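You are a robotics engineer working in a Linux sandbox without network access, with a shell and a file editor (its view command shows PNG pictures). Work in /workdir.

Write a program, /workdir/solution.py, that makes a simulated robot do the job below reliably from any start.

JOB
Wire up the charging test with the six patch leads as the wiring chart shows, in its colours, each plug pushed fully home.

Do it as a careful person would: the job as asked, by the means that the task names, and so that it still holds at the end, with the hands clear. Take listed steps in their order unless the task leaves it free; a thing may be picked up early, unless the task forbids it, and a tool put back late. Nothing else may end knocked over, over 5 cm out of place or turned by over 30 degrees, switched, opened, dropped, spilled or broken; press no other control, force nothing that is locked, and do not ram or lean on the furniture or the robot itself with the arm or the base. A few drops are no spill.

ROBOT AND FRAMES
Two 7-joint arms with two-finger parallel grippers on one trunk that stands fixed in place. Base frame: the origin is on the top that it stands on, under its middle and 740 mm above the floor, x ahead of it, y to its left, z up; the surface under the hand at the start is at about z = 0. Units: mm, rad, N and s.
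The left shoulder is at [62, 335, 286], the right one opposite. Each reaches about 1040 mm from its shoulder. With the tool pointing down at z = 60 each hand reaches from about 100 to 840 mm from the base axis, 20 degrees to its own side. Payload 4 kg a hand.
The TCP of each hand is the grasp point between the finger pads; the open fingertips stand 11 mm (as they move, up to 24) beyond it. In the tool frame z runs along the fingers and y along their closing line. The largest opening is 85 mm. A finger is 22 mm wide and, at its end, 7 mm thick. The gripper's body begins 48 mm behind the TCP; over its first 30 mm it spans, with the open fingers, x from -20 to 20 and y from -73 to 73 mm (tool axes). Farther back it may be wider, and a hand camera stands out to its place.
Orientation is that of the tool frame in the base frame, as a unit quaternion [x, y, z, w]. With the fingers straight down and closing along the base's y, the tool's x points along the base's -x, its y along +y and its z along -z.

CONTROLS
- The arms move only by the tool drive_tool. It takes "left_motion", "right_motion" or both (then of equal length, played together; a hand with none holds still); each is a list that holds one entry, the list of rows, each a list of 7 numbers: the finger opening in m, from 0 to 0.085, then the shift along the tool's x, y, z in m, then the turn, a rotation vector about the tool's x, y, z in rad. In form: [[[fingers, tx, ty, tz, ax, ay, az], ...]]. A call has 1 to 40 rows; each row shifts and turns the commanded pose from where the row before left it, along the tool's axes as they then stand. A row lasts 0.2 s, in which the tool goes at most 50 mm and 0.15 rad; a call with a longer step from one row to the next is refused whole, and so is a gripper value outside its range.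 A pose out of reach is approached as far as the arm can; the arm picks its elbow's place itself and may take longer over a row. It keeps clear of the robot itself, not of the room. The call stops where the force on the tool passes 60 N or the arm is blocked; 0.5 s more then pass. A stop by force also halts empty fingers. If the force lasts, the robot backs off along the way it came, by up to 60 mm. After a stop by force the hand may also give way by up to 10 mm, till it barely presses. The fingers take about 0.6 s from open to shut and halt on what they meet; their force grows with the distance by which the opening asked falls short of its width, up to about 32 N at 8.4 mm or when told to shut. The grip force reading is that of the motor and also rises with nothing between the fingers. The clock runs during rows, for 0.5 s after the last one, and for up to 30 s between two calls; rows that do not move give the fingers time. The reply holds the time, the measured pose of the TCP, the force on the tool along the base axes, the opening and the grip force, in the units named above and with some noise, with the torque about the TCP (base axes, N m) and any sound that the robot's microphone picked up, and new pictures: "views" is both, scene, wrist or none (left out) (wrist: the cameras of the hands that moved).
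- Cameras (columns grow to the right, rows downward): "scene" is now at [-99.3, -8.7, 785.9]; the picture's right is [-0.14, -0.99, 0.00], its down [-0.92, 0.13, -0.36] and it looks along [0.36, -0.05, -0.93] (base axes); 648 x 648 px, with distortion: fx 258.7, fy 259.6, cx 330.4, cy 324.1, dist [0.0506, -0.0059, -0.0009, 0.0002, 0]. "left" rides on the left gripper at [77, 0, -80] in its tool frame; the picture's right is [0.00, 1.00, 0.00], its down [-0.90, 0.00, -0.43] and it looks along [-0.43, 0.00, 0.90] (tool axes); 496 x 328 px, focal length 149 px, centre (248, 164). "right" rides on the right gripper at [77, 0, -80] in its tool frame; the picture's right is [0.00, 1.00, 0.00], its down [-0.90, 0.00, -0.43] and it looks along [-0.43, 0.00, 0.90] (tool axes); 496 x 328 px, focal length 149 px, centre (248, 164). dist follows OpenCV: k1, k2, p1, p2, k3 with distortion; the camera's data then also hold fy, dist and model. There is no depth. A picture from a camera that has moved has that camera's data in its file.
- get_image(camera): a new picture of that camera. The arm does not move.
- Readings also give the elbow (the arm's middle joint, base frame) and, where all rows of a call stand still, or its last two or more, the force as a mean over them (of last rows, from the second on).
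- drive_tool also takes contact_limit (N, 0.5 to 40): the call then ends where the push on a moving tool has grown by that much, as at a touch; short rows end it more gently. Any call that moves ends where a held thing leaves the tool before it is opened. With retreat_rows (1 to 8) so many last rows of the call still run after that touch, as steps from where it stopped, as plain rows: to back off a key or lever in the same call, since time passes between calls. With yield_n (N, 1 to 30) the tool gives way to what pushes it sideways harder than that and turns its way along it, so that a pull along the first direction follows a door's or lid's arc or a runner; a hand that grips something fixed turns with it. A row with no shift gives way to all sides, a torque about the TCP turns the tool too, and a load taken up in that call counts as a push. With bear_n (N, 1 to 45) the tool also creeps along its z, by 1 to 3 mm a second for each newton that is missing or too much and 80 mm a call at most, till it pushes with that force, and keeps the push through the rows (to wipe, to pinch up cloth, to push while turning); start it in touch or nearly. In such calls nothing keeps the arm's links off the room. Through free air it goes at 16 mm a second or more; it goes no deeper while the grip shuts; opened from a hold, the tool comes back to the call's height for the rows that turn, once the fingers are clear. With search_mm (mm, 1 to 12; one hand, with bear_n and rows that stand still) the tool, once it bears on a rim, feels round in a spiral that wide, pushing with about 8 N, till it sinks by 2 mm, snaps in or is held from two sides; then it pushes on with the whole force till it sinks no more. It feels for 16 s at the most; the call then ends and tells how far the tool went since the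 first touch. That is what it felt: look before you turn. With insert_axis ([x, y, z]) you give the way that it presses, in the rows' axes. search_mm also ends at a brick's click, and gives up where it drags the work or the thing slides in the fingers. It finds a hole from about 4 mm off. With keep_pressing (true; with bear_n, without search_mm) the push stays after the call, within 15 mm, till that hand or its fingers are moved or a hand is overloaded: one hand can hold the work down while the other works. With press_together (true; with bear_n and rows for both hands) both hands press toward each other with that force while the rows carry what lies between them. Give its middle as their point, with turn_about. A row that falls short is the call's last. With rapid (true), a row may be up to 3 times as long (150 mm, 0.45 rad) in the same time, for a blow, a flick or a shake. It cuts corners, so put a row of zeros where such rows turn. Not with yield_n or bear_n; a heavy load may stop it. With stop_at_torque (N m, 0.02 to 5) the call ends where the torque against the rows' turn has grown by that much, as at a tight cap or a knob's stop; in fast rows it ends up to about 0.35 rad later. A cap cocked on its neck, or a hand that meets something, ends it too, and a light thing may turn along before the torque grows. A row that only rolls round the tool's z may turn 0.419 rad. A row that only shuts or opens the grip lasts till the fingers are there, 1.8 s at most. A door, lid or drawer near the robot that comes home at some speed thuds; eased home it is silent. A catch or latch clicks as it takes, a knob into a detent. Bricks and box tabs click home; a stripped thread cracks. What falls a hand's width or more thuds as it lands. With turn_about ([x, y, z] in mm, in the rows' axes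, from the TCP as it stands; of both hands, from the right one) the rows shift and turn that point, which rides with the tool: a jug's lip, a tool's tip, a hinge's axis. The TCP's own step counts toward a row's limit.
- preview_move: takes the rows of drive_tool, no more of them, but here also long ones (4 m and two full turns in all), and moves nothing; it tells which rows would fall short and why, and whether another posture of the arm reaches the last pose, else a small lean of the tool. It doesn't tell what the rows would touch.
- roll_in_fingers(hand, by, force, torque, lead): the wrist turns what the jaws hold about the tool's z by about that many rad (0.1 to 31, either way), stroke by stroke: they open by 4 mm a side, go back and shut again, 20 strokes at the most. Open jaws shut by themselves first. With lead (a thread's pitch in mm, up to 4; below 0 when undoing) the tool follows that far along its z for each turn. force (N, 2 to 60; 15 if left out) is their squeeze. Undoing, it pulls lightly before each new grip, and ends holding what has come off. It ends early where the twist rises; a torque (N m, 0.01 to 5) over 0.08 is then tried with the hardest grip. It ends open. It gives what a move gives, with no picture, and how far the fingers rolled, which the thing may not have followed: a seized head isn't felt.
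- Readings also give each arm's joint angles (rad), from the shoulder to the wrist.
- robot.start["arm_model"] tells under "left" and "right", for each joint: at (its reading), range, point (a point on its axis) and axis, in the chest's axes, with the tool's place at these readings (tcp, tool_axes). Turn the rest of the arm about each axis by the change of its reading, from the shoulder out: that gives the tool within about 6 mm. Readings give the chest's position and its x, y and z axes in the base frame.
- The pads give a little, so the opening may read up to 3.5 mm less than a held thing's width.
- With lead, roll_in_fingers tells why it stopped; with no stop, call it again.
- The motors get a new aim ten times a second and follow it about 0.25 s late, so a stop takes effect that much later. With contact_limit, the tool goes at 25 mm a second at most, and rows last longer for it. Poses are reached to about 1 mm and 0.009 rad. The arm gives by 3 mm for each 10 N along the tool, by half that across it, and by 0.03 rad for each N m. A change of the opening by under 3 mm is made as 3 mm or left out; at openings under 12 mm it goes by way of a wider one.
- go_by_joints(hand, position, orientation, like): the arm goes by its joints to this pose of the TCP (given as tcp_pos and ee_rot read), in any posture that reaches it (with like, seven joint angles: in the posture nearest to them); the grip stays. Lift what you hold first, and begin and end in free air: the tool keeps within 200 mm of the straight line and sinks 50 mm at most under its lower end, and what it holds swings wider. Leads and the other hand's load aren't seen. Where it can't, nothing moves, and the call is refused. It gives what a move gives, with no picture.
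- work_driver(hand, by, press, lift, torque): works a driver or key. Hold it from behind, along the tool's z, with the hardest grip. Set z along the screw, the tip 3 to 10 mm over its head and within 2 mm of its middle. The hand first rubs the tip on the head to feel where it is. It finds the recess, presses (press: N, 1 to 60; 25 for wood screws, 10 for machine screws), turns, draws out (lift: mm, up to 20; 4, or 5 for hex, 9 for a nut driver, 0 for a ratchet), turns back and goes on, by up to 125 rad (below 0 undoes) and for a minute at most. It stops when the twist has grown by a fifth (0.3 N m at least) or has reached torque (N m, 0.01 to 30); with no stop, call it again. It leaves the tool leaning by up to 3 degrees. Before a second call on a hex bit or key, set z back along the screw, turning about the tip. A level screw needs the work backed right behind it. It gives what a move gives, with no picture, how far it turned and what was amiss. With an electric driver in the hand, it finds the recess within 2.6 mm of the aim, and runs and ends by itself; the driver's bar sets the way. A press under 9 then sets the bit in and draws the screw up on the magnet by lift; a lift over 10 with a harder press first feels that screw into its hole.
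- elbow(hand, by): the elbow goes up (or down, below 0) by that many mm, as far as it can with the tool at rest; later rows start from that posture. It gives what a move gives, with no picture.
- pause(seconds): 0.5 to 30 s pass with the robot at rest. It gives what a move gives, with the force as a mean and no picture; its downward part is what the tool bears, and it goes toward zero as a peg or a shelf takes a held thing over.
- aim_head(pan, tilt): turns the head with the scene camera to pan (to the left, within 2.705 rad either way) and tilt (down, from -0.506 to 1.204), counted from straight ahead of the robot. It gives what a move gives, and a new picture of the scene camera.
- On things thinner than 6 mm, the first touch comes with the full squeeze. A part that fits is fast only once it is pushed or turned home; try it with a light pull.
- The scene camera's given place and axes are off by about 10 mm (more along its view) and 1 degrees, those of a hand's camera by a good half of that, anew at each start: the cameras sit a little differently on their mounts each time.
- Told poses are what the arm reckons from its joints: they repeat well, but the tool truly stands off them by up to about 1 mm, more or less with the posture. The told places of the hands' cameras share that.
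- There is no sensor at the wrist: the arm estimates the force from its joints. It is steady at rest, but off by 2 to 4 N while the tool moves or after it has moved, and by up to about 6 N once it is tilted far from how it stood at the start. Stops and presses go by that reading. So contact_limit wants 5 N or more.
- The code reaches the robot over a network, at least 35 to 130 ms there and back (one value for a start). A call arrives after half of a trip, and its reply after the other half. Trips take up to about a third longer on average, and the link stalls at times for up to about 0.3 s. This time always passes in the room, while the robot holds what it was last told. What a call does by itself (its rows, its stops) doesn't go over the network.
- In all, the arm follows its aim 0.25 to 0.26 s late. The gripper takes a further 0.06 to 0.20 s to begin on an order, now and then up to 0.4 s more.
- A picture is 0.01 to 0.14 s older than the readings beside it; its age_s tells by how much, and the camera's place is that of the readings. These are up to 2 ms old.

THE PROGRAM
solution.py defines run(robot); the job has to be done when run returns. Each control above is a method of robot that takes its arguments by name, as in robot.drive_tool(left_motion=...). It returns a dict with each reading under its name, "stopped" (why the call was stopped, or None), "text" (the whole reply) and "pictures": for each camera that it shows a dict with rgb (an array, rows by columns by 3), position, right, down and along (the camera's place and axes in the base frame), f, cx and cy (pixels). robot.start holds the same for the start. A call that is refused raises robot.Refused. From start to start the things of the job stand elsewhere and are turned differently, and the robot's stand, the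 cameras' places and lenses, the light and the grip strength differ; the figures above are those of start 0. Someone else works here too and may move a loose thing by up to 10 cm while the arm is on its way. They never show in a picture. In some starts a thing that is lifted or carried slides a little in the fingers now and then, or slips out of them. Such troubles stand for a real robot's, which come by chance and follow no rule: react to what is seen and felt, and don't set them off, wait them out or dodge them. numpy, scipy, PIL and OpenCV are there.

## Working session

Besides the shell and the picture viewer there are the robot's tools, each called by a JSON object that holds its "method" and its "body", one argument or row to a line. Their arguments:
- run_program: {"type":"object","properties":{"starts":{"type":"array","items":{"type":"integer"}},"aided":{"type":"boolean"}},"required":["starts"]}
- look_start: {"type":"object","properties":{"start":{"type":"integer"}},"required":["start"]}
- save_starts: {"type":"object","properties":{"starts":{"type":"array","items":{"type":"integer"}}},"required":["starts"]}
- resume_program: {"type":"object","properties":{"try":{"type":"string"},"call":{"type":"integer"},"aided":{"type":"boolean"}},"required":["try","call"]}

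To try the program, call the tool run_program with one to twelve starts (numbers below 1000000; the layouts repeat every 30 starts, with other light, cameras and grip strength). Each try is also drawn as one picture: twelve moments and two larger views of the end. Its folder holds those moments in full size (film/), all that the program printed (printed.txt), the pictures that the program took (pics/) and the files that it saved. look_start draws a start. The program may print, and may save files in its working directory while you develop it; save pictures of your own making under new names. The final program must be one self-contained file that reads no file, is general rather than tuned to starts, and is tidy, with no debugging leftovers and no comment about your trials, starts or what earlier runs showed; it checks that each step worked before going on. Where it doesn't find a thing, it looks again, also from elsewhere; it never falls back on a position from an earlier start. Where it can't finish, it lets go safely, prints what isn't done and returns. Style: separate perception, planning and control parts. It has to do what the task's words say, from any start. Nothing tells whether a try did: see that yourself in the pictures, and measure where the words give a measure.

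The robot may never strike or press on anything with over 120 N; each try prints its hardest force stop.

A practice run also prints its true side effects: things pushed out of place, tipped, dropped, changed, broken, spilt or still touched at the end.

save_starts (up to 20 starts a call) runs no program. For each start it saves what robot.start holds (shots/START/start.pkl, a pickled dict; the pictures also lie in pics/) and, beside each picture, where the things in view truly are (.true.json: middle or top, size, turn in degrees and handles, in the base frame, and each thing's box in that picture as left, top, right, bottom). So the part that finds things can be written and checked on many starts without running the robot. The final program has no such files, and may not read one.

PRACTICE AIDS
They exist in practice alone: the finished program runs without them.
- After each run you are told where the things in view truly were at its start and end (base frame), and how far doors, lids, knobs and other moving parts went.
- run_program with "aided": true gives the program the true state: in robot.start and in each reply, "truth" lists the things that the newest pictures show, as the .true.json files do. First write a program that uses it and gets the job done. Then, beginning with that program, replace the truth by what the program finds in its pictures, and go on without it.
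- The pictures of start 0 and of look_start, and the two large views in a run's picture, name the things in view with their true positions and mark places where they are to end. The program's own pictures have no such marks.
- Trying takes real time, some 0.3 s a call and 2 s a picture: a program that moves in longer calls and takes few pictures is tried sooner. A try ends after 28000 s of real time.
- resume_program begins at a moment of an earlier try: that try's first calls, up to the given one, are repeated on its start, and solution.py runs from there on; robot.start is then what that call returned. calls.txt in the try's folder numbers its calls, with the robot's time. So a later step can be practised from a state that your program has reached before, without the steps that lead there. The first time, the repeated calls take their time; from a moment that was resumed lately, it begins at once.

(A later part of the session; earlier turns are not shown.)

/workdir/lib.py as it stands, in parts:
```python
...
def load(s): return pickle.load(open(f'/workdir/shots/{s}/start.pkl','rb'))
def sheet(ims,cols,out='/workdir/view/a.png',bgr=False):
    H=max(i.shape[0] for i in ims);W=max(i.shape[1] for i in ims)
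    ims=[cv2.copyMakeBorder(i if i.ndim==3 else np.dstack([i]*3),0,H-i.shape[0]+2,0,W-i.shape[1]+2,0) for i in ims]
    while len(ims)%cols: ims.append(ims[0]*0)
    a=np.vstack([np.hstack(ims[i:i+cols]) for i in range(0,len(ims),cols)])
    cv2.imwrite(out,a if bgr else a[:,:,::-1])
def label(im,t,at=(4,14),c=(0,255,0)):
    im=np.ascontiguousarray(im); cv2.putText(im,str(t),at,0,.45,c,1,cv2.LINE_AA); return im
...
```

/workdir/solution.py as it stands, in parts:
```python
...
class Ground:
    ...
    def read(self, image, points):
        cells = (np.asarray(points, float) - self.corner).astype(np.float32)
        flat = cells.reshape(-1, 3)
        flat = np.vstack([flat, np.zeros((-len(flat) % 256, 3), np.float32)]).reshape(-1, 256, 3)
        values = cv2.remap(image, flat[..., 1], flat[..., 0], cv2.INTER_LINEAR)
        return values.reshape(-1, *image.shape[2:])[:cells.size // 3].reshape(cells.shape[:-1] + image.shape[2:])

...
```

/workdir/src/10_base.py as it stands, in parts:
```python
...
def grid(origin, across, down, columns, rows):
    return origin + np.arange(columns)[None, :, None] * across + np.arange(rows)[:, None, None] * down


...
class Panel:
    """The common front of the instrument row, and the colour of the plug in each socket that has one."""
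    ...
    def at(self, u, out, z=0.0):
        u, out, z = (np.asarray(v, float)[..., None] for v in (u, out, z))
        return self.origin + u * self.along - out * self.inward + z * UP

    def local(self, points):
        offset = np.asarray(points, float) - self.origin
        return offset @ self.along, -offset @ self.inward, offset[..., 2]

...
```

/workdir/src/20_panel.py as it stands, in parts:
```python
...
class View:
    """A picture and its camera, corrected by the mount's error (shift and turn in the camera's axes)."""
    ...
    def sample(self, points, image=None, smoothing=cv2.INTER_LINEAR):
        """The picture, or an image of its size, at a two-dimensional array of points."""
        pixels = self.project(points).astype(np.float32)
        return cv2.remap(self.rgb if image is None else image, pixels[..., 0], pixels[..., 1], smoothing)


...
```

{"method": "run_program", "body": {
  "starts": [101,103,104,105,107,108,109,110,111,112,114,115]
}}

```text
start 101: the program ran to its end; ended at 1355 s after 604 calls; force stops 0; side effects: none; picture: runs/028_start101/film.png
truly, at the start (base frame, mm): red patch lead middle [256.0, 245.0, 3.0]; red banana plug middle [214.0, 165.0, 6.0], turned 4.0 degrees; red banana plug middle [257.0, 155.0, 6.0], turned 152.0 degrees; red patch lead middle [351.0, 158.0, 3.0]; red banana plug middle [315.0, 75.0, 6.0], turned 9.0 degrees; red banana plug middle [359.0, 68.0, 6.0], turned 157.0 degrees; red patch lead middle [290.0, -95.0, 3.0]; red banana plug middle [300.0, -4.0, 6.0], turned 21.0 degrees; red banana plug middle [341.0, -19.0, 6.0], turned 130.0 degrees; black patch lead middle [153.0, -192.0, 2.0]; black banana plug middle [135.0, -25.0, 6.0], turned 5.0 degrees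; black banana plug middle [179.0, -26.0, 6.0], turned 4.0 degrees; yellow patch lead middle [371.0, -430.0, 3.0]; yellow banana plug middle [335.0, -346.0, 6.0], turned 166.0 degrees; yellow banana plug middle [378.0, -340.0, 6.0], turned 44.0 degrees; blue patch lead middle [180.0, -386.0, 3.0]
truly, at the end (base frame, mm): red patch lead middle [326.0, -94.0, 26.0]; red banana plug middle [406.0, -141.0, 50.0], turned -91.0 degrees; red banana plug middle [406.0, -52.0, 50.0], turned -100.0 degrees; red patch lead middle [324.0, 124.0, 30.0]; red banana plug middle [406.0, 81.0, 50.0], turned 93.0 degrees; red banana plug middle [406.0, 171.0, 50.0], turned 91.0 degrees; red patch lead middle [321.0, 10.0, 31.0]; red banana plug middle [406.0, 41.0, 50.0], turned 82.0 degrees; red banana plug middle [406.0, -23.0, 50.0], turned 90.0 degrees; black patch lead middle [282.0, 20.0, 20.0]; black banana plug middle [406.0, 215.0, 50.0], turned 80.0 degrees; black banana plug middle [406.0, -177.0, 50.0], turned -33.0 degrees; yellow patch lead middle [341.0, -315.0, 29.0]; yellow banana plug middle [406.0, -367.0, 50.0], turned -90.0 degrees; yellow banana plug middle [406.0, -249.0, 50.0], turned 87.0 degrees; blue patch lead middle [338.0, -278.0, 32.0]

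start 103: the program ran to its end; ended at 1323 s after 561 calls; force stops 0; side effects: none; picture: runs/028_start103/film.png
truly, at the start (base frame, mm): red patch lead middle [152.0, 232.0, 3.0]; red banana plug middle [185.0, 147.0, 6.0], turned 53.0 degrees; red banana plug middle [221.0, 172.0, 6.0], turned -159.0 degrees; red patch lead middle [373.0, 279.0, 3.0]; red banana plug middle [329.0, 199.0, 6.0], turned 3.0 degrees; red banana plug middle [371.0, 188.0, 6.0], turned 151.0 degrees; red patch lead middle [329.0, -207.0, 3.0]; red banana plug middle [297.0, -122.0, 6.0], turned 59.0 degrees; red banana plug middle [341.0, -116.0, 6.0], turned 160.0 degrees; black patch lead middle [258.0, -92.0, 2.0]; black banana plug middle [255.0, 76.0, 6.0], turned 0.0 degrees; black banana plug middle [298.0, 71.0, 6.0], turned -1.0 degrees; yellow patch lead middle [347.0, -445.0, 3.0]; yellow banana plug middle [318.0, -359.0, 6.0], turned 161.0 degrees; yellow banana plug middle [362.0, -356.0, 6.0], turned 39.0 degrees; blue patch lead middle [176.0, -339.0, 3.0]
truly, at the end (base frame, mm): red patch lead middle [324.0, -96.0, 29.0]; red banana plug middle [406.0, -141.0, 50.0], turned -90.0 degrees; red banana plug middle [406.0, -52.0, 50.0], turned 91.0 degrees; red patch lead middle [323.0, 124.0, 31.0]; red banana plug middle [406.0, 81.0, 50.0], turned 178.0 degrees; red banana plug middle [406.0, 171.0, 50.0], turned 90.0 degrees; red patch lead middle [332.0, 18.0, 30.0]; red banana plug middle [406.0, -23.0, 50.0], turned -8.0 degrees; red banana plug middle [406.0, 41.0, 50.0], turned 90.0 degrees; black patch lead middle [281.0, 21.0, 21.0]; black banana plug middle [406.0, -177.0, 50.0], turned 91.0 degrees; black banana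 plug middle [406.0, 215.0, 50.0], turned -90.0 degrees; yellow patch lead middle [327.0, -310.0, 29.0]; yellow banana plug middle [406.0, -249.0, 50.0], turned -89.0 degrees; yellow banana plug middle [406.0, -367.0, 50.0], turned 85.0 degrees; blue patch lead middle [339.0, -279.0, 30.0]

start 104: the program ran to its end; ended at 1213 s after 518 calls; force stops 0; side effects: none; picture: runs/028_start104/film.png
truly, at the start (base frame, mm): red patch lead middle [224.0, 265.0, 3.0]; red banana plug middle [200.0, 178.0, 6.0], turned 16.0 degrees; red banana plug middle [244.0, 177.0, 6.0], turned 164.0 degrees; red patch lead middle [289.0, 258.0, 3.0]; red banana plug middle [295.0, 168.0, 6.0], turned 35.0 degrees; red banana plug middle [337.0, 181.0, 6.0], turned -177.0 degrees; red patch lead middle [326.0, -213.0, 3.0]; red banana plug middle [304.0, -124.0, 6.0], turned 35.0 degrees; red banana plug middle [348.0, -124.0, 6.0], turned 150.0 degrees; black patch lead middle [208.0, -118.0, 2.0]; black banana plug middle [227.0, 49.0, 6.0], turned -7.0 degrees; black banana plug middle [270.0, 38.0, 6.0], turned -8.0 degrees; yellow patch lead middle [373.0, -392.0, 3.0]; yellow banana plug middle [322.0, -317.0, 6.0], turned 178.0 degrees; yellow banana plug middle [363.0, -302.0, 6.0], turned 67.0 degrees; blue patch lead middle [201.0, -457.0, 3.0]
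truly, at the end (base frame, mm): red patch lead middle [326.0, -97.0, 27.0]; red banana plug middle [406.0, -141.0, 50.0], turned -91.0 degrees; red banana plug middle [406.0, -52.0, 50.0], turned 91.0 degrees; red patch lead middle [337.0, 118.0, 30.0]; red banana plug middle [406.0, 171.0, 50.0], turned 94.0 degrees; red banana plug middle [406.0, 81.0, 50.0], turned 89.0 degrees; red patch lead middle [333.0, 20.0, 30.0]; red banana plug middle [406.0, -23.0, 50.0], turned 89.0 degrees; red banana plug middle [406.0, 41.0, 50.0], turned 90.0 degrees; black patch lead middle [308.0, 18.0, 24.0]; black banana plug middle [405.0, -177.0, 50.0], turned -81.0 degrees; black banana plug middle [405.0, 215.0, 50.0], turned -93.0 degrees; yellow patch lead middle [327.0, -310.0, 29.0]; yellow banana plug middle [406.0, -249.0, 50.0], turned -89.0 degrees; yellow banana plug middle [406.0, -367.0, 50.0], turned 90.0 degrees; blue patch lead middle [339.0, -279.0, 30.0]

start 105: the program ran to its end; ended at 1298 s after 592 calls; force stops 0; side effects: none; picture: runs/028_start105/film.png
truly, at the start (base frame, mm): red patch lead middle [186.0, 240.0, 3.0]; red banana plug middle [141.0, 162.0, 6.0], turned 1.0 degrees; red banana plug middle [183.0, 149.0, 6.0], turned 149.0 degrees; red patch lead middle [310.0, 257.0, 3.0]; red banana plug middle [315.0, 167.0, 6.0], turned 34.0 degrees; red banana plug middle [357.0, 179.0, 6.0], turned -177.0 degrees; red patch lead middle [313.0, -127.0, 3.0]; red banana plug middle [282.0, -41.0, 6.0], turned 46.0 degrees; red banana plug middle [325.0, -36.0, 6.0], turned 156.0 degrees; black patch lead middle [79.0, -132.0, 2.0]; black banana plug middle [112.0, 33.0, 6.0], turned -12.0 degrees; black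 banana plug middle [154.0, 18.0, 6.0], turned -13.0 degrees; yellow patch lead middle [292.0, -427.0, 3.0]; yellow banana plug middle [301.0, -337.0, 6.0], turned 138.0 degrees; yellow banana plug middle [342.0, -351.0, 6.0], turned 28.0 degrees; blue patch lead middle [372.0, -316.0, 3.0]
truly, at the end (base frame, mm): red patch lead middle [324.0, -96.0, 29.0]; red banana plug middle [406.0, -141.0, 50.0], turned -90.0 degrees; red banana plug middle [406.0, -52.0, 50.0], turned 95.0 degrees; red patch lead middle [337.0, 118.0, 30.0]; red banana plug middle [406.0, 171.0, 50.0], turned 96.0 degrees; red banana plug middle [406.0, 81.0, 50.0], turned 90.0 degrees; red patch lead middle [331.0, 19.0, 32.0]; red banana plug middle [406.0, -23.0, 50.0], turned -88.0 degrees; red banana plug middle [406.0, 41.0, 50.0], turned 92.0 degrees; black patch lead middle [282.0, 19.0, 20.0]; black banana plug middle [406.0, 215.0, 50.0], turned 82.0 degrees; black banana plug middle [406.0, -177.0, 50.0], turned -65.0 degrees; yellow patch lead middle [327.0, -312.0, 30.0]; yellow banana plug middle [406.0, -249.0, 50.0], turned -89.0 degrees; yellow banana plug middle [406.0, -367.0, 50.0], turned 88.0 degrees; blue patch lead middle [337.0, -281.0, 30.0]
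Trying again: the black lead does not lie as was thought.

start 107: the program ran to its end; ended at 1601 s after 711 calls; force stops 0; side effects: none; picture: runs/028_start107/film.png
truly, at the start (base frame, mm): red patch lead middle [237.0, 413.0, 3.0]; red banana plug middle [204.0, 328.0, 6.0], turned 10.0 degrees; red banana plug middle [247.0, 323.0, 6.0], turned 158.0 degrees; red patch lead middle [324.0, 349.0, 3.0]; red banana plug middle [293.0, 264.0, 6.0], turned 11.0 degrees; red banana plug middle [336.0, 259.0, 6.0], turned 160.0 degrees; red patch lead middle [352.0, -38.0, 4.0]; red banana plug middle [308.0, 41.0, 6.0], turned -164.0 degrees; red banana plug middle [343.0, 51.0, 6.0], turned -163.0 degrees; black patch lead middle [284.0, 61.0, 2.0]; black banana plug middle [191.0, 200.0, 6.0], turned 36.0 degrees; black banana plug middle [231.0, 221.0, 6.0], turned 36.0 degrees; yellow patch lead middle [380.0, -234.0, 3.0]; yellow banana plug middle [352.0, -147.0, 6.0], turned 161.0 degrees; yellow banana plug middle [396.0, -144.0, 6.0], turned 42.0 degrees; blue patch lead middle [197.0, -371.0, 3.0]
truly, at the end (base frame, mm): red patch lead middle [325.0, 3.0, 29.0]; red banana plug middle [406.0, -41.0, 50.0], turned -88.0 degrees; red banana plug middle [406.0, 48.0, 50.0], turned 90.0 degrees; red patch lead middle [338.0, 217.0, 29.0]; red banana plug middle [406.0, 271.0, 50.0], turned 92.0 degrees; red banana plug middle [406.0, 181.0, 50.0], turned 89.0 degrees; red patch lead middle [332.0, 118.0, 29.0]; red banana plug middle [406.0, 77.0, 50.0], turned -89.0 degrees; red banana plug middle [406.0, 141.0, 50.0], turned 90.0 degrees; black patch lead middle [314.0, 115.0, 32.0]; black banana plug middle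 [406.0, -77.0, 50.0], turned -93.0 degrees; black banana plug middle [406.0, 315.0, 50.0], turned -91.0 degrees; yellow patch lead middle [329.0, -206.0, 26.0]; yellow banana plug middle [406.0, -149.0, 50.0], turned -89.0 degrees; yellow banana plug middle [406.0, -267.0, 50.0], turned 89.0 degrees; blue patch lead middle [331.0, -171.0, 39.0]

start 108: the program ran to its end; ended at 1616 s after 703 calls; force stops 0; side effects: none; picture: runs/028_start108/film.png
truly, at the start (base frame, mm): red patch lead middle [186.0, 247.0, 3.0]; red banana plug middle [204.0, 158.0, 6.0], turned 43.0 degrees; red banana plug middle [243.0, 177.0, 6.0], turned -169.0 degrees; red patch lead middle [314.0, 170.0, 3.0]; red banana plug middle [336.0, 82.0, 6.0], turned 46.0 degrees; red banana plug middle [375.0, 103.0, 6.0], turned -166.0 degrees; red patch lead middle [320.0, -203.0, 3.0]; red banana plug middle [280.0, -124.0, 6.0], turned 156.0 degrees; red banana plug middle [324.0, -116.0, 6.0], turned 88.0 degrees; black patch lead middle [157.0, -89.0, 2.0]; black banana plug middle [209.0, 70.0, 6.0], turned -18.0 degrees; black banana plug middle [248.0, 51.0, 6.0], turned -19.0 degrees; yellow patch lead middle [383.0, -330.0, 3.0]; yellow banana plug middle [326.0, -261.0, 6.0], turned 35.0 degrees; yellow banana plug middle [365.0, -240.0, 6.0], turned -158.0 degrees; blue patch lead middle [250.0, -405.0, 3.0]
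truly, at the end (base frame, mm): red patch lead middle [325.0, 125.0, 28.0]; red banana plug middle [406.0, 81.0, 50.0], turned -91.0 degrees; red banana plug middle [406.0, 171.0, 50.0], turned 90.0 degrees; red patch lead middle [322.0, 8.0, 32.0]; red banana plug middle [406.0, -23.0, 50.0], turned 93.0 degrees; red banana plug middle [406.0, 41.0, 50.0], turned 91.0 degrees; red patch lead middle [326.0, -96.0, 28.0]; red banana plug middle [406.0, -52.0, 50.0], turned -85.0 degrees; red banana plug middle [406.0, -141.0, 50.0], turned 89.0 degrees; black patch lead middle [308.0, 20.0, 23.0]; black banana plug middle [406.0, -177.0, 50.0], turned 85.0 degrees; black banana plug middle [406.0, 215.0, 50.0], turned 89.0 degrees; yellow patch lead middle [369.0, -332.0, 44.0]; yellow banana plug middle [406.0, -367.0, 50.0], turned -89.0 degrees; yellow banana plug middle [406.0, -249.0, 50.0], turned 90.0 degrees; blue patch lead middle [331.0, -272.0, 40.0]
Not done: the yellow plug for voltmeter V is not home.

start 109: the program ran to its end; ended at 1237 s after 555 calls; force stops 0; side effects: none; picture: runs/028_start109/film.png
truly, at the start (base frame, mm): red patch lead middle [140.0, 233.0, 3.0]; red banana plug middle [119.0, 144.0, 6.0], turned 18.0 degrees; red banana plug middle [163.0, 145.0, 6.0], turned 167.0 degrees; red patch lead middle [360.0, 214.0, 3.0]; red banana plug middle [320.0, 132.0, 6.0], turned 5.0 degrees; red banana plug middle [363.0, 123.0, 6.0], turned 153.0 degrees; red patch lead middle [362.0, -139.0, 3.0]; red banana plug middle [324.0, -56.0, 6.0], turned 53.0 degrees; red banana plug middle [367.0, -48.0, 6.0], turned 165.0 degrees; black patch lead middle [69.0, -107.0, 2.0]; black banana plug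 middle [155.0, 37.0, 6.0], turned -31.0 degrees; black banana plug middle [190.0, 10.0, 6.0], turned -32.0 degrees; yellow patch lead middle [290.0, -293.0, 7.0]; yellow banana plug middle [307.0, -204.0, 6.0], turned -25.0 degrees; yellow banana plug middle [347.0, -223.0, 6.0], turned -24.0 degrees; blue patch lead middle [294.0, -420.0, 3.0]
truly, at the end (base frame, mm): red patch lead middle [324.0, -97.0, 30.0]; red banana plug middle [406.0, -141.0, 50.0], turned -90.0 degrees; red banana plug middle [406.0, -52.0, 50.0], turned 91.0 degrees; red patch lead middle [336.0, 120.0, 29.0]; red banana plug middle [406.0, 171.0, 50.0], turned 111.0 degrees; red banana plug middle [406.0, 81.0, 50.0], turned 90.0 degrees; red patch lead middle [331.0, 18.0, 30.0]; red banana plug middle [406.0, -23.0, 50.0], turned -89.0 degrees; red banana plug middle [406.0, 41.0, 50.0], turned 90.0 degrees; black patch lead middle [282.0, 19.0, 21.0]; black banana plug middle [406.0, 215.0, 50.0], turned -94.0 degrees; black banana plug middle [406.0, -177.0, 50.0], turned -85.0 degrees; yellow patch lead middle [326.0, -310.0, 33.0]; yellow banana plug middle [406.0, -249.0, 50.0], turned 87.0 degrees; yellow banana plug middle [406.0, -367.0, 50.0], turned 89.0 degrees; blue patch lead middle [338.0, -278.0, 31.0]

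start 110: the program ran to its end; ended at 1630 s after 757 calls; force stops 0; side effects: none; picture: runs/028_start110/film.png
truly, at the start (base frame, mm): red patch lead middle [227.0, 284.0, 3.0]; red banana plug middle [184.0, 204.0, 6.0], turned 4.0 degrees; red banana plug middle [227.0, 193.0, 6.0], turned 152.0 degrees; red patch lead middle [288.0, 202.0, 3.0]; red banana plug middle [290.0, 112.0, 6.0], turned 33.0 degrees; red banana plug middle [333.0, 123.0, 6.0], turned -179.0 degrees; red patch lead middle [367.0, -118.0, 3.0]; red banana plug middle [340.0, -31.0, 6.0], turned 38.0 degrees; red banana plug middle [384.0, -28.0, 6.0], turned 153.0 degrees; black patch lead middle [223.0, -95.0, 2.0]; black banana plug middle [144.0, 54.0, 6.0], turned 27.0 degrees; black banana plug middle [185.0, 69.0, 6.0], turned 27.0 degrees; yellow patch lead middle [369.0, -302.0, 3.0]; yellow banana plug middle [350.0, -213.0, 6.0], turned 155.0 degrees; yellow banana plug middle [394.0, -215.0, 6.0], turned 45.0 degrees; blue patch lead middle [182.0, -422.0, 3.0]
truly, at the end (base frame, mm): red patch lead middle [326.0, -96.0, 27.0]; red banana plug middle [406.0, -141.0, 50.0], turned -90.0 degrees; red banana plug middle [406.0, -52.0, 50.0], turned -104.0 degrees; red patch lead middle [324.0, 126.0, 29.0]; red banana plug middle [406.0, 81.0, 50.0], turned -90.0 degrees; red banana plug middle [406.0, 171.0, 50.0], turned 119.0 degrees; red patch lead middle [331.0, 17.0, 30.0]; red banana plug middle [406.0, -23.0, 50.0], turned -90.0 degrees; red banana plug middle [406.0, 41.0, 50.0], turned 89.0 degrees; black patch lead middle [304.0, 18.0, 26.0]; black banana plug middle [406.0, 215.0, 50.0], turned 90.0 degrees; black banana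 plug middle [406.0, -177.0, 50.0], turned 92.0 degrees; yellow patch lead middle [329.0, -306.0, 26.0]; yellow banana plug middle [406.0, -249.0, 50.0], turned -89.0 degrees; yellow banana plug middle [406.0, -367.0, 50.0], turned 87.0 degrees; blue patch lead middle [332.0, -271.0, 40.0]

start 111: the program ran to its end; ended at 1323 s after 597 calls; force stops 0; side effects: none; picture: runs/028_start111/film.png
truly, at the start (base frame, mm): red patch lead middle [190.0, 299.0, 3.0]; red banana plug middle [166.0, 211.0, 6.0], turned 16.0 degrees; red banana plug middle [210.0, 210.0, 6.0], turned 165.0 degrees; red patch lead middle [338.0, 165.0, 3.0]; red banana plug middle [333.0, 74.0, 6.0], turned 29.0 degrees; red banana plug middle [376.0, 83.0, 6.0], turned 177.0 degrees; red patch lead middle [332.0, -215.0, 3.0]; red banana plug middle [343.0, -124.0, 6.0], turned 14.0 degrees; red banana plug middle [384.0, -139.0, 6.0], turned 129.0 degrees; black patch lead middle [246.0, -147.0, 2.0]; black banana plug middle [245.0, 21.0, 6.0], turned 0.0 degrees; black banana plug middle [288.0, 15.0, 6.0], turned -2.0 degrees; yellow patch lead middle [354.0, -383.0, 3.0]; yellow banana plug middle [314.0, -301.0, 6.0], turned 169.0 degrees; yellow banana plug middle [357.0, -292.0, 6.0], turned 59.0 degrees; blue patch lead middle [195.0, -371.0, 3.0]
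truly, at the end (base frame, mm): red patch lead middle [326.0, -96.0, 27.0]; red banana plug middle [406.0, -141.0, 50.0], turned -91.0 degrees; red banana plug middle [406.0, -52.0, 50.0], turned -96.0 degrees; red patch lead middle [337.0, 118.0, 29.0]; red banana plug middle [406.0, 171.0, 50.0], turned 103.0 degrees; red banana plug middle [406.0, 81.0, 50.0], turned 91.0 degrees; red patch lead middle [324.0, 9.0, 27.0]; red banana plug middle [406.0, 41.0, 50.0], turned -90.0 degrees; red banana plug middle [406.0, -23.0, 50.0], turned 90.0 degrees; black patch lead middle [299.0, 18.0, 29.0]; black banana plug middle [406.0, -177.0, 50.0], turned -85.0 degrees; black banana plug middle [406.0, 215.0, 50.0], turned -92.0 degrees; yellow patch lead middle [327.0, -310.0, 30.0]; yellow banana plug middle [406.0, -249.0, 50.0], turned -89.0 degrees; yellow banana plug middle [406.0, -367.0, 50.0], turned 88.0 degrees; blue patch lead middle [339.0, -278.0, 30.0]

start 112: the program ran to its end; ended at 1486 s after 692 calls; force stops 0; side effects: none; picture: runs/028_start112/film.png
truly, at the start (base frame, mm): red patch lead middle [170.0, 228.0, 3.0]; red banana plug middle [170.0, 137.0, 6.0], turned 32.0 degrees; red banana plug middle [213.0, 148.0, 6.0], turned 180.0 degrees; red patch lead middle [330.0, 210.0, 3.0]; red banana plug middle [264.0, 147.0, 6.0], turned -15.0 degrees; red banana plug middle [301.0, 124.0, 6.0], turned 133.0 degrees; red patch lead middle [324.0, -72.0, 3.0]; red banana plug middle [301.0, 16.0, 6.0], turned 41.0 degrees; red banana plug middle [345.0, 17.0, 6.0], turned 150.0 degrees; black patch lead middle [225.0, -180.0, 2.0]; black banana plug middle [106.0, -62.0, 6.0], turned 45.0 degrees; black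 banana plug middle [141.0, -35.0, 6.0], turned 44.0 degrees; yellow patch lead middle [349.0, -297.0, 3.0]; yellow banana plug middle [333.0, -208.0, 6.0], turned 138.0 degrees; yellow banana plug middle [377.0, -211.0, 6.0], turned 62.0 degrees; blue patch lead middle [215.0, -451.0, 3.0]
truly, at the end (base frame, mm): red patch lead middle [325.0, -96.0, 27.0]; red banana plug middle [406.0, -141.0, 50.0], turned -90.0 degrees; red banana plug middle [406.0, -52.0, 50.0], turned -108.0 degrees; red patch lead middle [338.0, 120.0, 29.0]; red banana plug middle [406.0, 171.0, 50.0], turned 104.0 degrees; red banana plug middle [406.0, 81.0, 50.0], turned 90.0 degrees; red patch lead middle [331.0, 19.0, 32.0]; red banana plug middle [406.0, -23.0, 50.0], turned -74.0 degrees; red banana plug middle [406.0, 41.0, 50.0], turned 90.0 degrees; black patch lead middle [302.0, 22.0, 20.0]; black banana plug middle [406.0, 215.0, 50.0], turned 90.0 degrees; black banana plug middle [406.0, -177.0, 50.0], turned -69.0 degrees; yellow patch lead middle [338.0, -316.0, 31.0]; yellow banana plug middle [406.0, -367.0, 50.0], turned -90.0 degrees; yellow banana plug middle [406.0, -249.0, 50.0], turned -60.0 degrees; blue patch lead middle [339.0, -279.0, 31.0]
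Trying again: the black lead does not lie as was thought.

start 114: the program ran to its end; ended at 1344 s after 587 calls; force stops 0; side effects: none; picture: runs/028_start114/film.png
truly, at the start (base frame, mm): red patch lead middle [152.0, 276.0, 3.0]; red banana plug middle [155.0, 185.0, 6.0], turned 33.0 degrees; red banana plug middle [197.0, 197.0, 6.0], turned -179.0 degrees; red patch lead middle [305.0, 173.0, 3.0]; red banana plug middle [284.0, 84.0, 6.0], turned 18.0 degrees; red banana plug middle [328.0, 85.0, 6.0], turned 166.0 degrees; red patch lead middle [281.0, -166.0, 3.0]; red banana plug middle [299.0, -76.0, 6.0], turned 15.0 degrees; red banana plug middle [339.0, -95.0, 6.0], turned 124.0 degrees; black patch lead middle [148.0, -147.0, 2.0]; black banana plug middle [139.0, 21.0, 6.0], turned 3.0 degrees; black banana plug middle [182.0, 17.0, 6.0], turned 2.0 degrees; yellow patch lead middle [311.0, -369.0, 3.0]; yellow banana plug middle [312.0, -278.0, 6.0], turned 142.0 degrees; yellow banana plug middle [355.0, -289.0, 6.0], turned 20.0 degrees; blue patch lead middle [183.0, -425.0, 3.0]
truly, at the end (base frame, mm): red patch lead middle [324.0, -96.0, 29.0]; red banana plug middle [406.0, -141.0, 50.0], turned -91.0 degrees; red banana plug middle [406.0, -52.0, 50.0], turned 91.0 degrees; red patch lead middle [323.0, 8.0, 29.0]; red banana plug middle [406.0, -23.0, 50.0], turned 117.0 degrees; red banana plug middle [406.0, 41.0, 50.0], turned 90.0 degrees; red patch lead middle [323.0, 125.0, 30.0]; red banana plug middle [406.0, 171.0, 50.0], turned -91.0 degrees; red banana plug middle [406.0, 81.0, 50.0], turned 64.0 degrees; black patch lead middle [282.0, 20.0, 20.0]; black banana plug middle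 [406.0, 215.0, 50.0], turned 68.0 degrees; black banana plug middle [406.0, -177.0, 50.0], turned -86.0 degrees; yellow patch lead middle [327.0, -309.0, 30.0]; yellow banana plug middle [406.0, -249.0, 50.0], turned -89.0 degrees; yellow banana plug middle [406.0, -367.0, 50.0], turned 93.0 degrees; blue patch lead middle [338.0, -277.0, 31.0]

start 115: the program ran to its end; ended at 1167 s after 534 calls; force stops 0; side effects: none; picture: runs/028_start115/film.png
truly, at the start (base frame, mm): red patch lead middle [207.0, 290.0, 3.0]; red banana plug middle [189.0, 201.0, 6.0], turned 20.0 degrees; red banana plug middle [233.0, 203.0, 6.0], turned 168.0 degrees; red patch lead middle [378.0, 257.0, 3.0]; red banana plug middle [322.0, 185.0, 6.0], turned -6.0 degrees; red banana plug middle [362.0, 168.0, 6.0], turned 142.0 degrees; red patch lead middle [298.0, -50.0, 3.0]; red banana plug middle [304.0, 41.0, 6.0], turned 23.0 degrees; red banana plug middle [346.0, 28.0, 6.0], turned 132.0 degrees; black patch lead middle [96.0, -74.0, 2.0]; black banana plug middle [180.0, 72.0, 6.0], turned -30.0 degrees; black banana plug middle [215.0, 45.0, 6.0], turned -31.0 degrees; yellow patch lead middle [304.0, -388.0, 3.0]; yellow banana plug middle [283.0, -300.0, 6.0], turned 156.0 degrees; yellow banana plug middle [327.0, -300.0, 6.0], turned 34.0 degrees; blue patch lead middle [215.0, -425.0, 3.0]
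truly, at the end (base frame, mm): red patch lead middle [326.0, -96.0, 27.0]; red banana plug middle [406.0, -141.0, 50.0], turned -91.0 degrees; red banana plug middle [406.0, -52.0, 50.0], turned 103.0 degrees; red patch lead middle [323.0, 124.0, 31.0]; red banana plug middle [406.0, 81.0, 50.0], turned -103.0 degrees; red banana plug middle [406.0, 171.0, 50.0], turned 90.0 degrees; red patch lead middle [322.0, 10.0, 31.0]; red banana plug middle [406.0, 41.0, 50.0], turned 88.0 degrees; red banana plug middle [406.0, -23.0, 50.0], turned 90.0 degrees; black patch lead middle [282.0, 19.0, 21.0]; black banana plug middle [406.0, 215.0, 50.0], turned -71.0 degrees; black banana plug middle [406.0, -177.0, 50.0], turned -86.0 degrees; yellow patch lead middle [327.0, -310.0, 30.0]; yellow banana plug middle [406.0, -249.0, 50.0], turned -90.0 degrees; yellow banana plug middle [406.0, -367.0, 50.0], turned 85.0 degrees; blue patch lead middle [339.0, -279.0, 30.0]
```

```bash
cd /workdir && ls runs/028_start108/pics | tail -12; cat runs/028_start108/pics/$(ls runs/028_start108/pics | grep json | tail -1) | head -40; cat close.py; cat insp.py; grep -h "pushed 33.*True" runs/02[67]*/notes.txt | sed 's/.*33 \[//' | awk '{print $2}' | sort -n | tr '\n' ' '
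```

```text
741_left.json
741_left.png
743_left.json
743_left.png
745_left.json
745_left.png
758_left.json
758_left.png
760_left.json
760_left.png
762_left.json
762_left.png
{"position": [343.8, -345.1, 209.5], "right": [-0.5017, -0.8651, -0.0039], "down": [-0.8516, 0.493, 0.1783], "along": [-0.1523, 0.0927, -0.984], "f": 149.0, "cx": 248.0, "cy": 164.0, "age_s": 0.017}from lib import *
# close.py RUN u out colour lo-hi ...
run=sys.argv[1];ims=[]
D=pickle.load(open(f'runs/{run}/log.pkl','rb'));panel=Panel(*D['panel'])
c=panel.at(float(sys.argv[2]),float(sys.argv[3]),6);colour=sys.argv[4]
for x in sys.argv[5:]:
  lo,hi=map(int,x.split('-'))
  for n,k,a,h,r in D['log']:
    if not lo<=n<=hi: continue
    for name,p in r.get('pictures',{}).items():
        if name not in HANDS or f'{name}_tcp_pos' not in r: continue
        v=View(p,D['mounts'][name]);pose=Pose(np.array(r[f'{name}_tcp_pos']),Rotation.from_quat(r[f'{name}_ee_rot']).as_matrix())
        g=ground_round(v,pose,panel,c)
        if g.sharpness[90,90]<0.3: continue
        raw=v.sample(grid(g.corner,Y_STEP,X_STEP,180,180),smoothing=cv2.INTER_CUBIC)[::-1,::-1]
        ps=find_plugs(g,colour)
        im=draw_ground(g,(),ps)
        ims.append(label(cv2.resize(np.vstack([raw[20:160],im[20:160]]),None,fx=1.4,fy=1.4,interpolation=cv2.INTER_CUBIC),'%d %.2f'%(n,g.sharpness[90,90])))
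        print(n,[(np.round(panel.local(q.centre)[:2]).tolist(),round(np.degrees(q.yaw)),round(float(q.score),2)) for q in ps])
sheet(ims[:12],6,'/workdir/view/b.png')
from lib import *
import lib,re
lib.note=lambda *a:None
# all logged inspections: old value against new
res=[]
for d in sorted(sum([glob.glob(f'runs/{x}*') for x in sys.argv[1:]],[])):
    D=pickle.load(open(d+'/log.pkl','rb'));panel=Panel(*D['panel'])
    for c,a,b in CHART: panel.plugged[a]=c;panel.plugged[b]=c
    log={n:r for n,k,a,h,r in D['log']}
    for l in open(d+'/notes.txt'):
        m=re.match(r'\[(\d+) \d+\]\s+short (.*) (\S+) (\S+)$',l)
        if not m: continue
        r=log[int(m[1])]; name=[h for h in HANDS if h in r['pictures']][0]
        v=View(r['pictures'][name],D['mounts'][name]);pose=Pose(np.array(r[f'{name}_tcp_pos']),Rotation.from_quat(r[f'{name}_ee_rot']).as_matrix())
        new=shortfall(v,pose,panel,m[2]); res.append((float(m[3]),new))
        if float(m[3])>0.9 or not -3<new<0.9: print(d[5:],m[1],name,m[2],m[3],m[4],'->',new)
res=np.array(res); print(len(res),np.percentile(res,[1,10,50,90,97],axis=0).T)
44.49 45.61 45.66 46.23 46.33 46.38 46.6 46.63 46.66 46.8 46.95 47.01 47.17 47.19 47.22 47.26 47.37 47.38 47.38 47.41 47.46 47.53 47.55 47.58 47.59 47.6 47.64 47.69 47.78 47.91 47.92 47.93 47.95 47.95 47.96 48.09 48.18 48.22 48.26 48.27 48.29 48.31 48.34 48.35 48.41 48.55 48.67 48.76 48.79 48.8 48.87 48.89 49.12 49.2 49.29 49.3 49.35 49.42 49.45 49.48 49.59 49.59 49.61 49.67 49.68 49.69 49.73 49.79 49.82 49.85 49.93 49.94 49.95 50. 50.06 50.09 50.11 50.13 50.13 50.14 50.15 50.15 50.16 50.16 50.21 50.24 50.24 50.26 50.37 50.38 50.39 50.4 50.4 50.42 50.45 50.48 50.5 50.51 50.53 50.53 50.53 50.57 50.59 50.68 50.74 50.77 50.8 50.81 50.86 50.97 51.02 51.05 51.13 51.18 51.22 51.29 51.3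 51.44 51.84 52.39 52.54 52.77 
```

View /workdir/runs/028_start108/film.png

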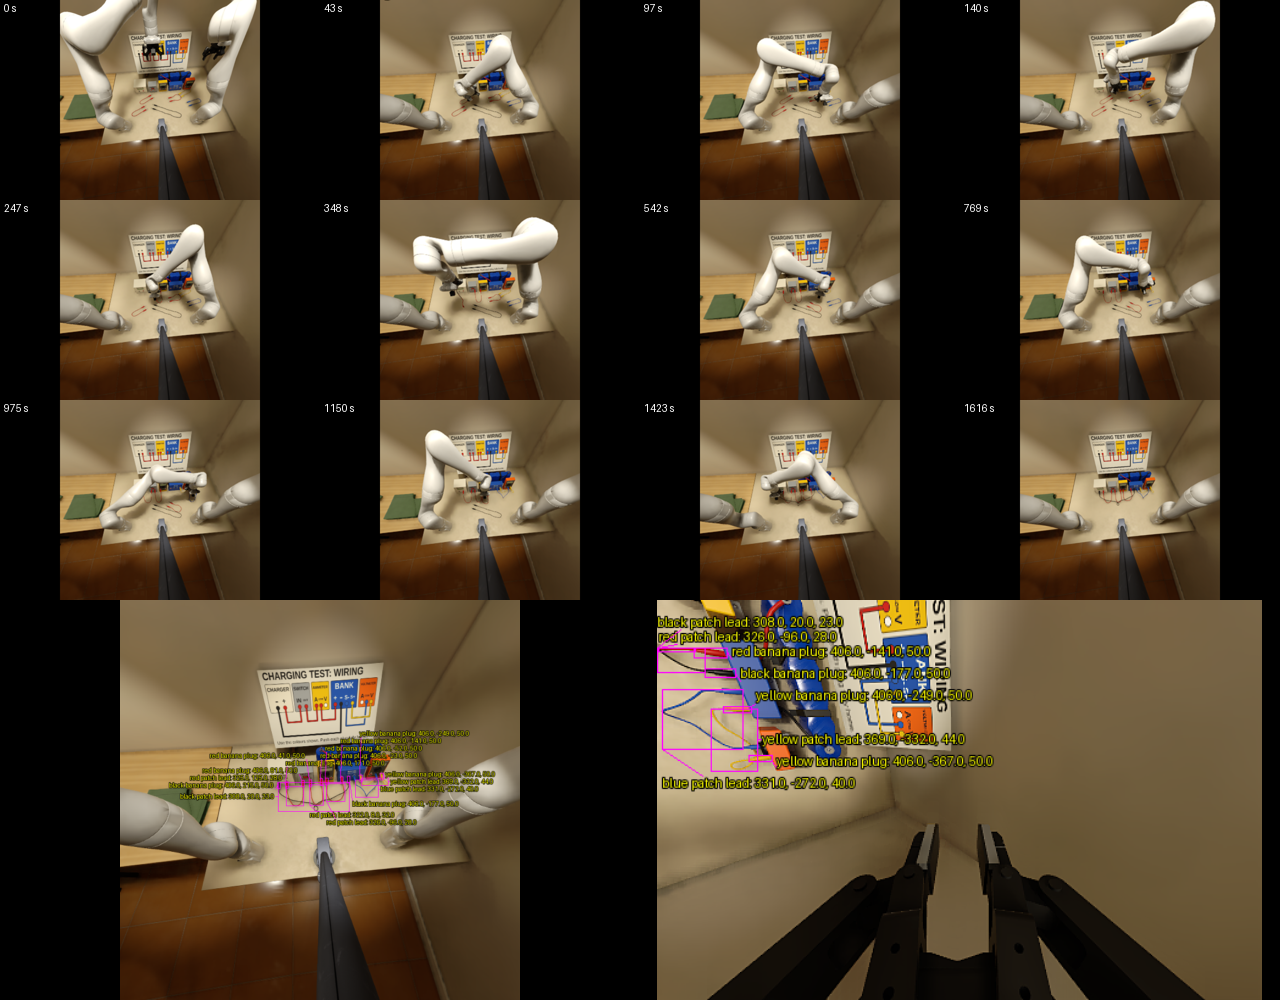

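```bash
cd /workdir && cat > finalcheck.py <<'E'
from lib import *
import re
def pics(d):
    out=[]
    for f in sorted(glob.glob(d+'/pics/*.json'),key=lambda f:int(os.path.basename(f).split('_')[0])):
        if 'scene' in f: continue
        j=json.load(open(f)); j={k:np.array(v) if isinstance(v,list) else v for k,v in j.items()}
        j['rgb']=cv2.imread(f[:-4]+'png')[...,::-1].copy(); j['name']=os.path.basename(f)[:-5]; out.append(j)
    return out
def tile(d,y0,us,P=None):
    P=P or pics(d); panel=Panel(417.5,y0,0); c=panel.at(np.mean(us),45)
    near=[p for p in P[-22:] if abs(p['position'][2]-210)<12 and abs(panel.local(p['position'])[0]-np.mean(us))<60 and panel.local(p['position'])[1]<95]
    p=near[-1]; v=View(p); k=4
    im=v.sample(grid(panel.at(np.mean(us)-40,-22,50),panel.along/k,-panel.inward/k,80*k,80*k),smoothing=cv2.INTER_CUBIC)
    return label(im,d[-3:]+' '+p['name'])
if __name__=='__main__':
    ims=[]
    for s in (101,103,104,105,107,108,109,110,111,112,114,115):
        d=f'runs/028_start{s}'; P=pics(d); y0=315 if s==107 else 215
        ims+=[tile(d,y0,(392,464),P),tile(d,y0,(553,582),P)]
    sheet([cv2.resize(i,None,fx=.82,fy=.82,interpolation=cv2.INTER_AREA) for i in ims],6)
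E
python3 finalcheck.py
```

```text
(no output)
```

View /workdir/view/a.png

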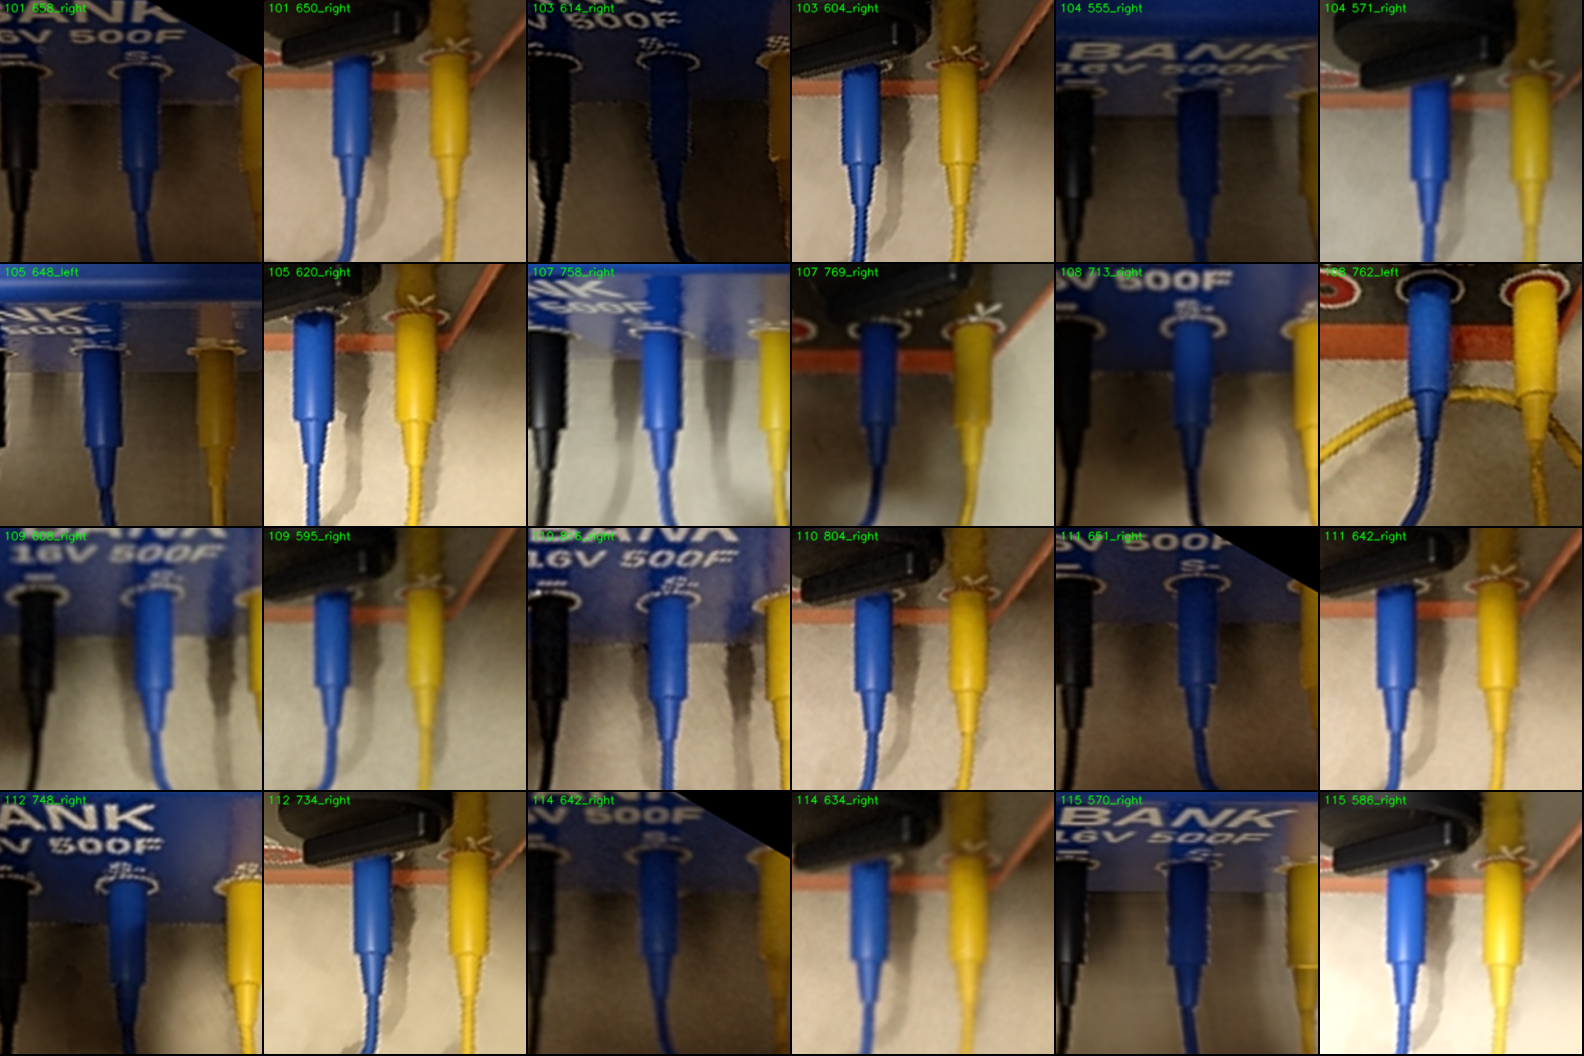

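```bash
cd /workdir && grep -h "short voltmeter V\|LOOSE" runs/024_start18/notes.txt; grep -h "short" runs/02[34678]*/notes.txt 2>/dev/null | awk '{v=($NF ~ /^0\./ && $(NF-1) ~ /^-?[0-9]/)?$(NF-1):$NF; if (v+0>1.4) print v}' | sort -n | uniq -c | tr '\n' ';'; echo; grep -H LOOSE runs/0[12]*/notes.txt | grep -v "{}" | cut -c1-150 | tail -30; python3 - <<'E'
from finalcheck import *
d='runs/028_start104'; P=pics(d)
sheet([tile(d,215,(0,44),P),tile(d,215,(356,392),P),tile('runs/028_start101',215,(0,44)),tile('runs/028_start101',215,(356,392))],4,'/workdir/view/b.png')
E
```

```text
[491 1186]    short voltmeter V 1.0 0.19
[495 1195]    short voltmeter V 1.0 0.2
[503 1224]    short voltmeter V 3.0 0.22
[503 1224] LOOSE {'voltmeter V': np.float64(1.0)}
[518 1270]    short voltmeter V 6.0 0.32
[520 1272]    short voltmeter V 6.0 0.31
[522 1274]    short voltmeter V 6.5 0.28
[522 1274] LOOSE {'voltmeter V': np.float64(6.0)}
[534 1309]    short voltmeter V 9.0 0.28
[536 1310]    short voltmeter V 7.5 0.29
[538 1312]    short voltmeter V 6.0 0.24
[538 1312] LOOSE {'voltmeter V': np.float64(7.5)}
      8 1.5;      2 2.0;      2 2.5;      1 2.78;      1 3.0;      2 4.0;      3 5.0;      4 6.0;      1 6.5;      1 7.5;      1 9.0;      2 24.0;      1 179.53;
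runs/023_start4/notes.txt:[370 925] LOOSE {'voltmeter COM': np.float64(inf)}
runs/024_start13/notes.txt:[183 403] LOOSE {'switch IN': np.float64(inf)}
runs/024_start18/notes.txt:[503 1224] LOOSE {'voltmeter V': np.float64(1.0)}
runs/024_start18/notes.txt:[522 1274] LOOSE {'voltmeter V': np.float64(6.0)}
runs/024_start18/notes.txt:[538 1312] LOOSE {'voltmeter V': np.float64(7.5)}
runs/024_start24/notes.txt:[517 1279] LOOSE {'voltmeter COM': np.float64(0.5)}
runs/027_start38/notes.txt:[464 1077] LOOSE {'ammeter COM': np.float64(inf)}
```

View /workdir/view/b.png

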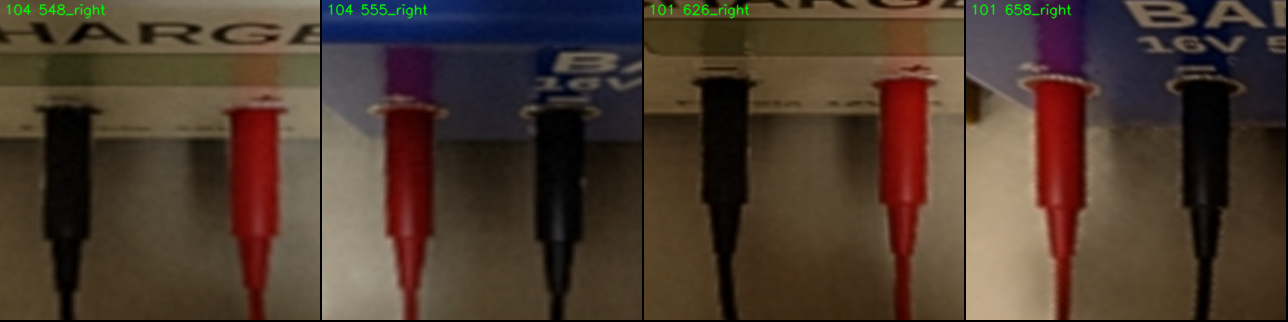

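```bash
cd /workdir && md5sum solution.py && python3 - <<'E'
import glob,json,os
for d in sorted(glob.glob('runs/028_start*'))+['runs/027_start38','runs/024_start13']:
    fs=sorted((f for f in glob.glob(d+'/pics/*.json') if 'scene' not in f),key=lambda f:int(os.path.basename(f).split('_')[0]))
    J=[json.load(open(f)) for f in fs]
    idx=[i for i,j in enumerate(J) if abs(j['position'][2]-210)<2 and j['position'][0]>325]
    print(d[5:],len(J),idx, open(d+'/printed.txt').read().strip()[:70].replace('\n',' | '))
E
```

```text
ae7f9153c89c098ed4dcae61fa37da26  solution.py
028_start101 83 [76, 77, 78, 79, 80, 81, 82] 
028_start103 80 [73, 74, 75, 76, 77, 78, 79] 
028_start104 73 [67, 68, 69, 70, 71, 72] 
028_start105 83 [74, 75, 76, 77, 78, 79, 80, 81, 82] Trying again: the black lead does not lie as was thought.
028_start107 90 [82, 83, 84, 85, 86, 87, 88, 89] 
028_start108 101 [78, 85, 86, 87, 88, 89, 90, 91, 92, 93, 94, 95, 97, 98, 100] Not done: the yellow plug for voltmeter V is not home.
028_start109 79 [71, 72, 73, 74, 75, 76, 77, 78] 
028_start110 96 [88, 89, 90, 91, 92, 93, 94, 95] 
028_start111 88 [81, 82, 83, 84, 85, 86, 87] 
028_start112 99 [91, 92, 93, 94, 95, 96, 97, 98] Trying again: the black lead does not lie as was thought.
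028_start114 82 [75, 76, 77, 78, 79, 80, 81] 
028_start115 74 [68, 69, 70, 71, 72, 73] 
027_start38 96 [58, 59, 60, 90, 91, 92, 93, 94, 95] 
024_start13 143 [40, 41, 42, 135, 136, 137, 138, 139, 140, 141, 142] 
```

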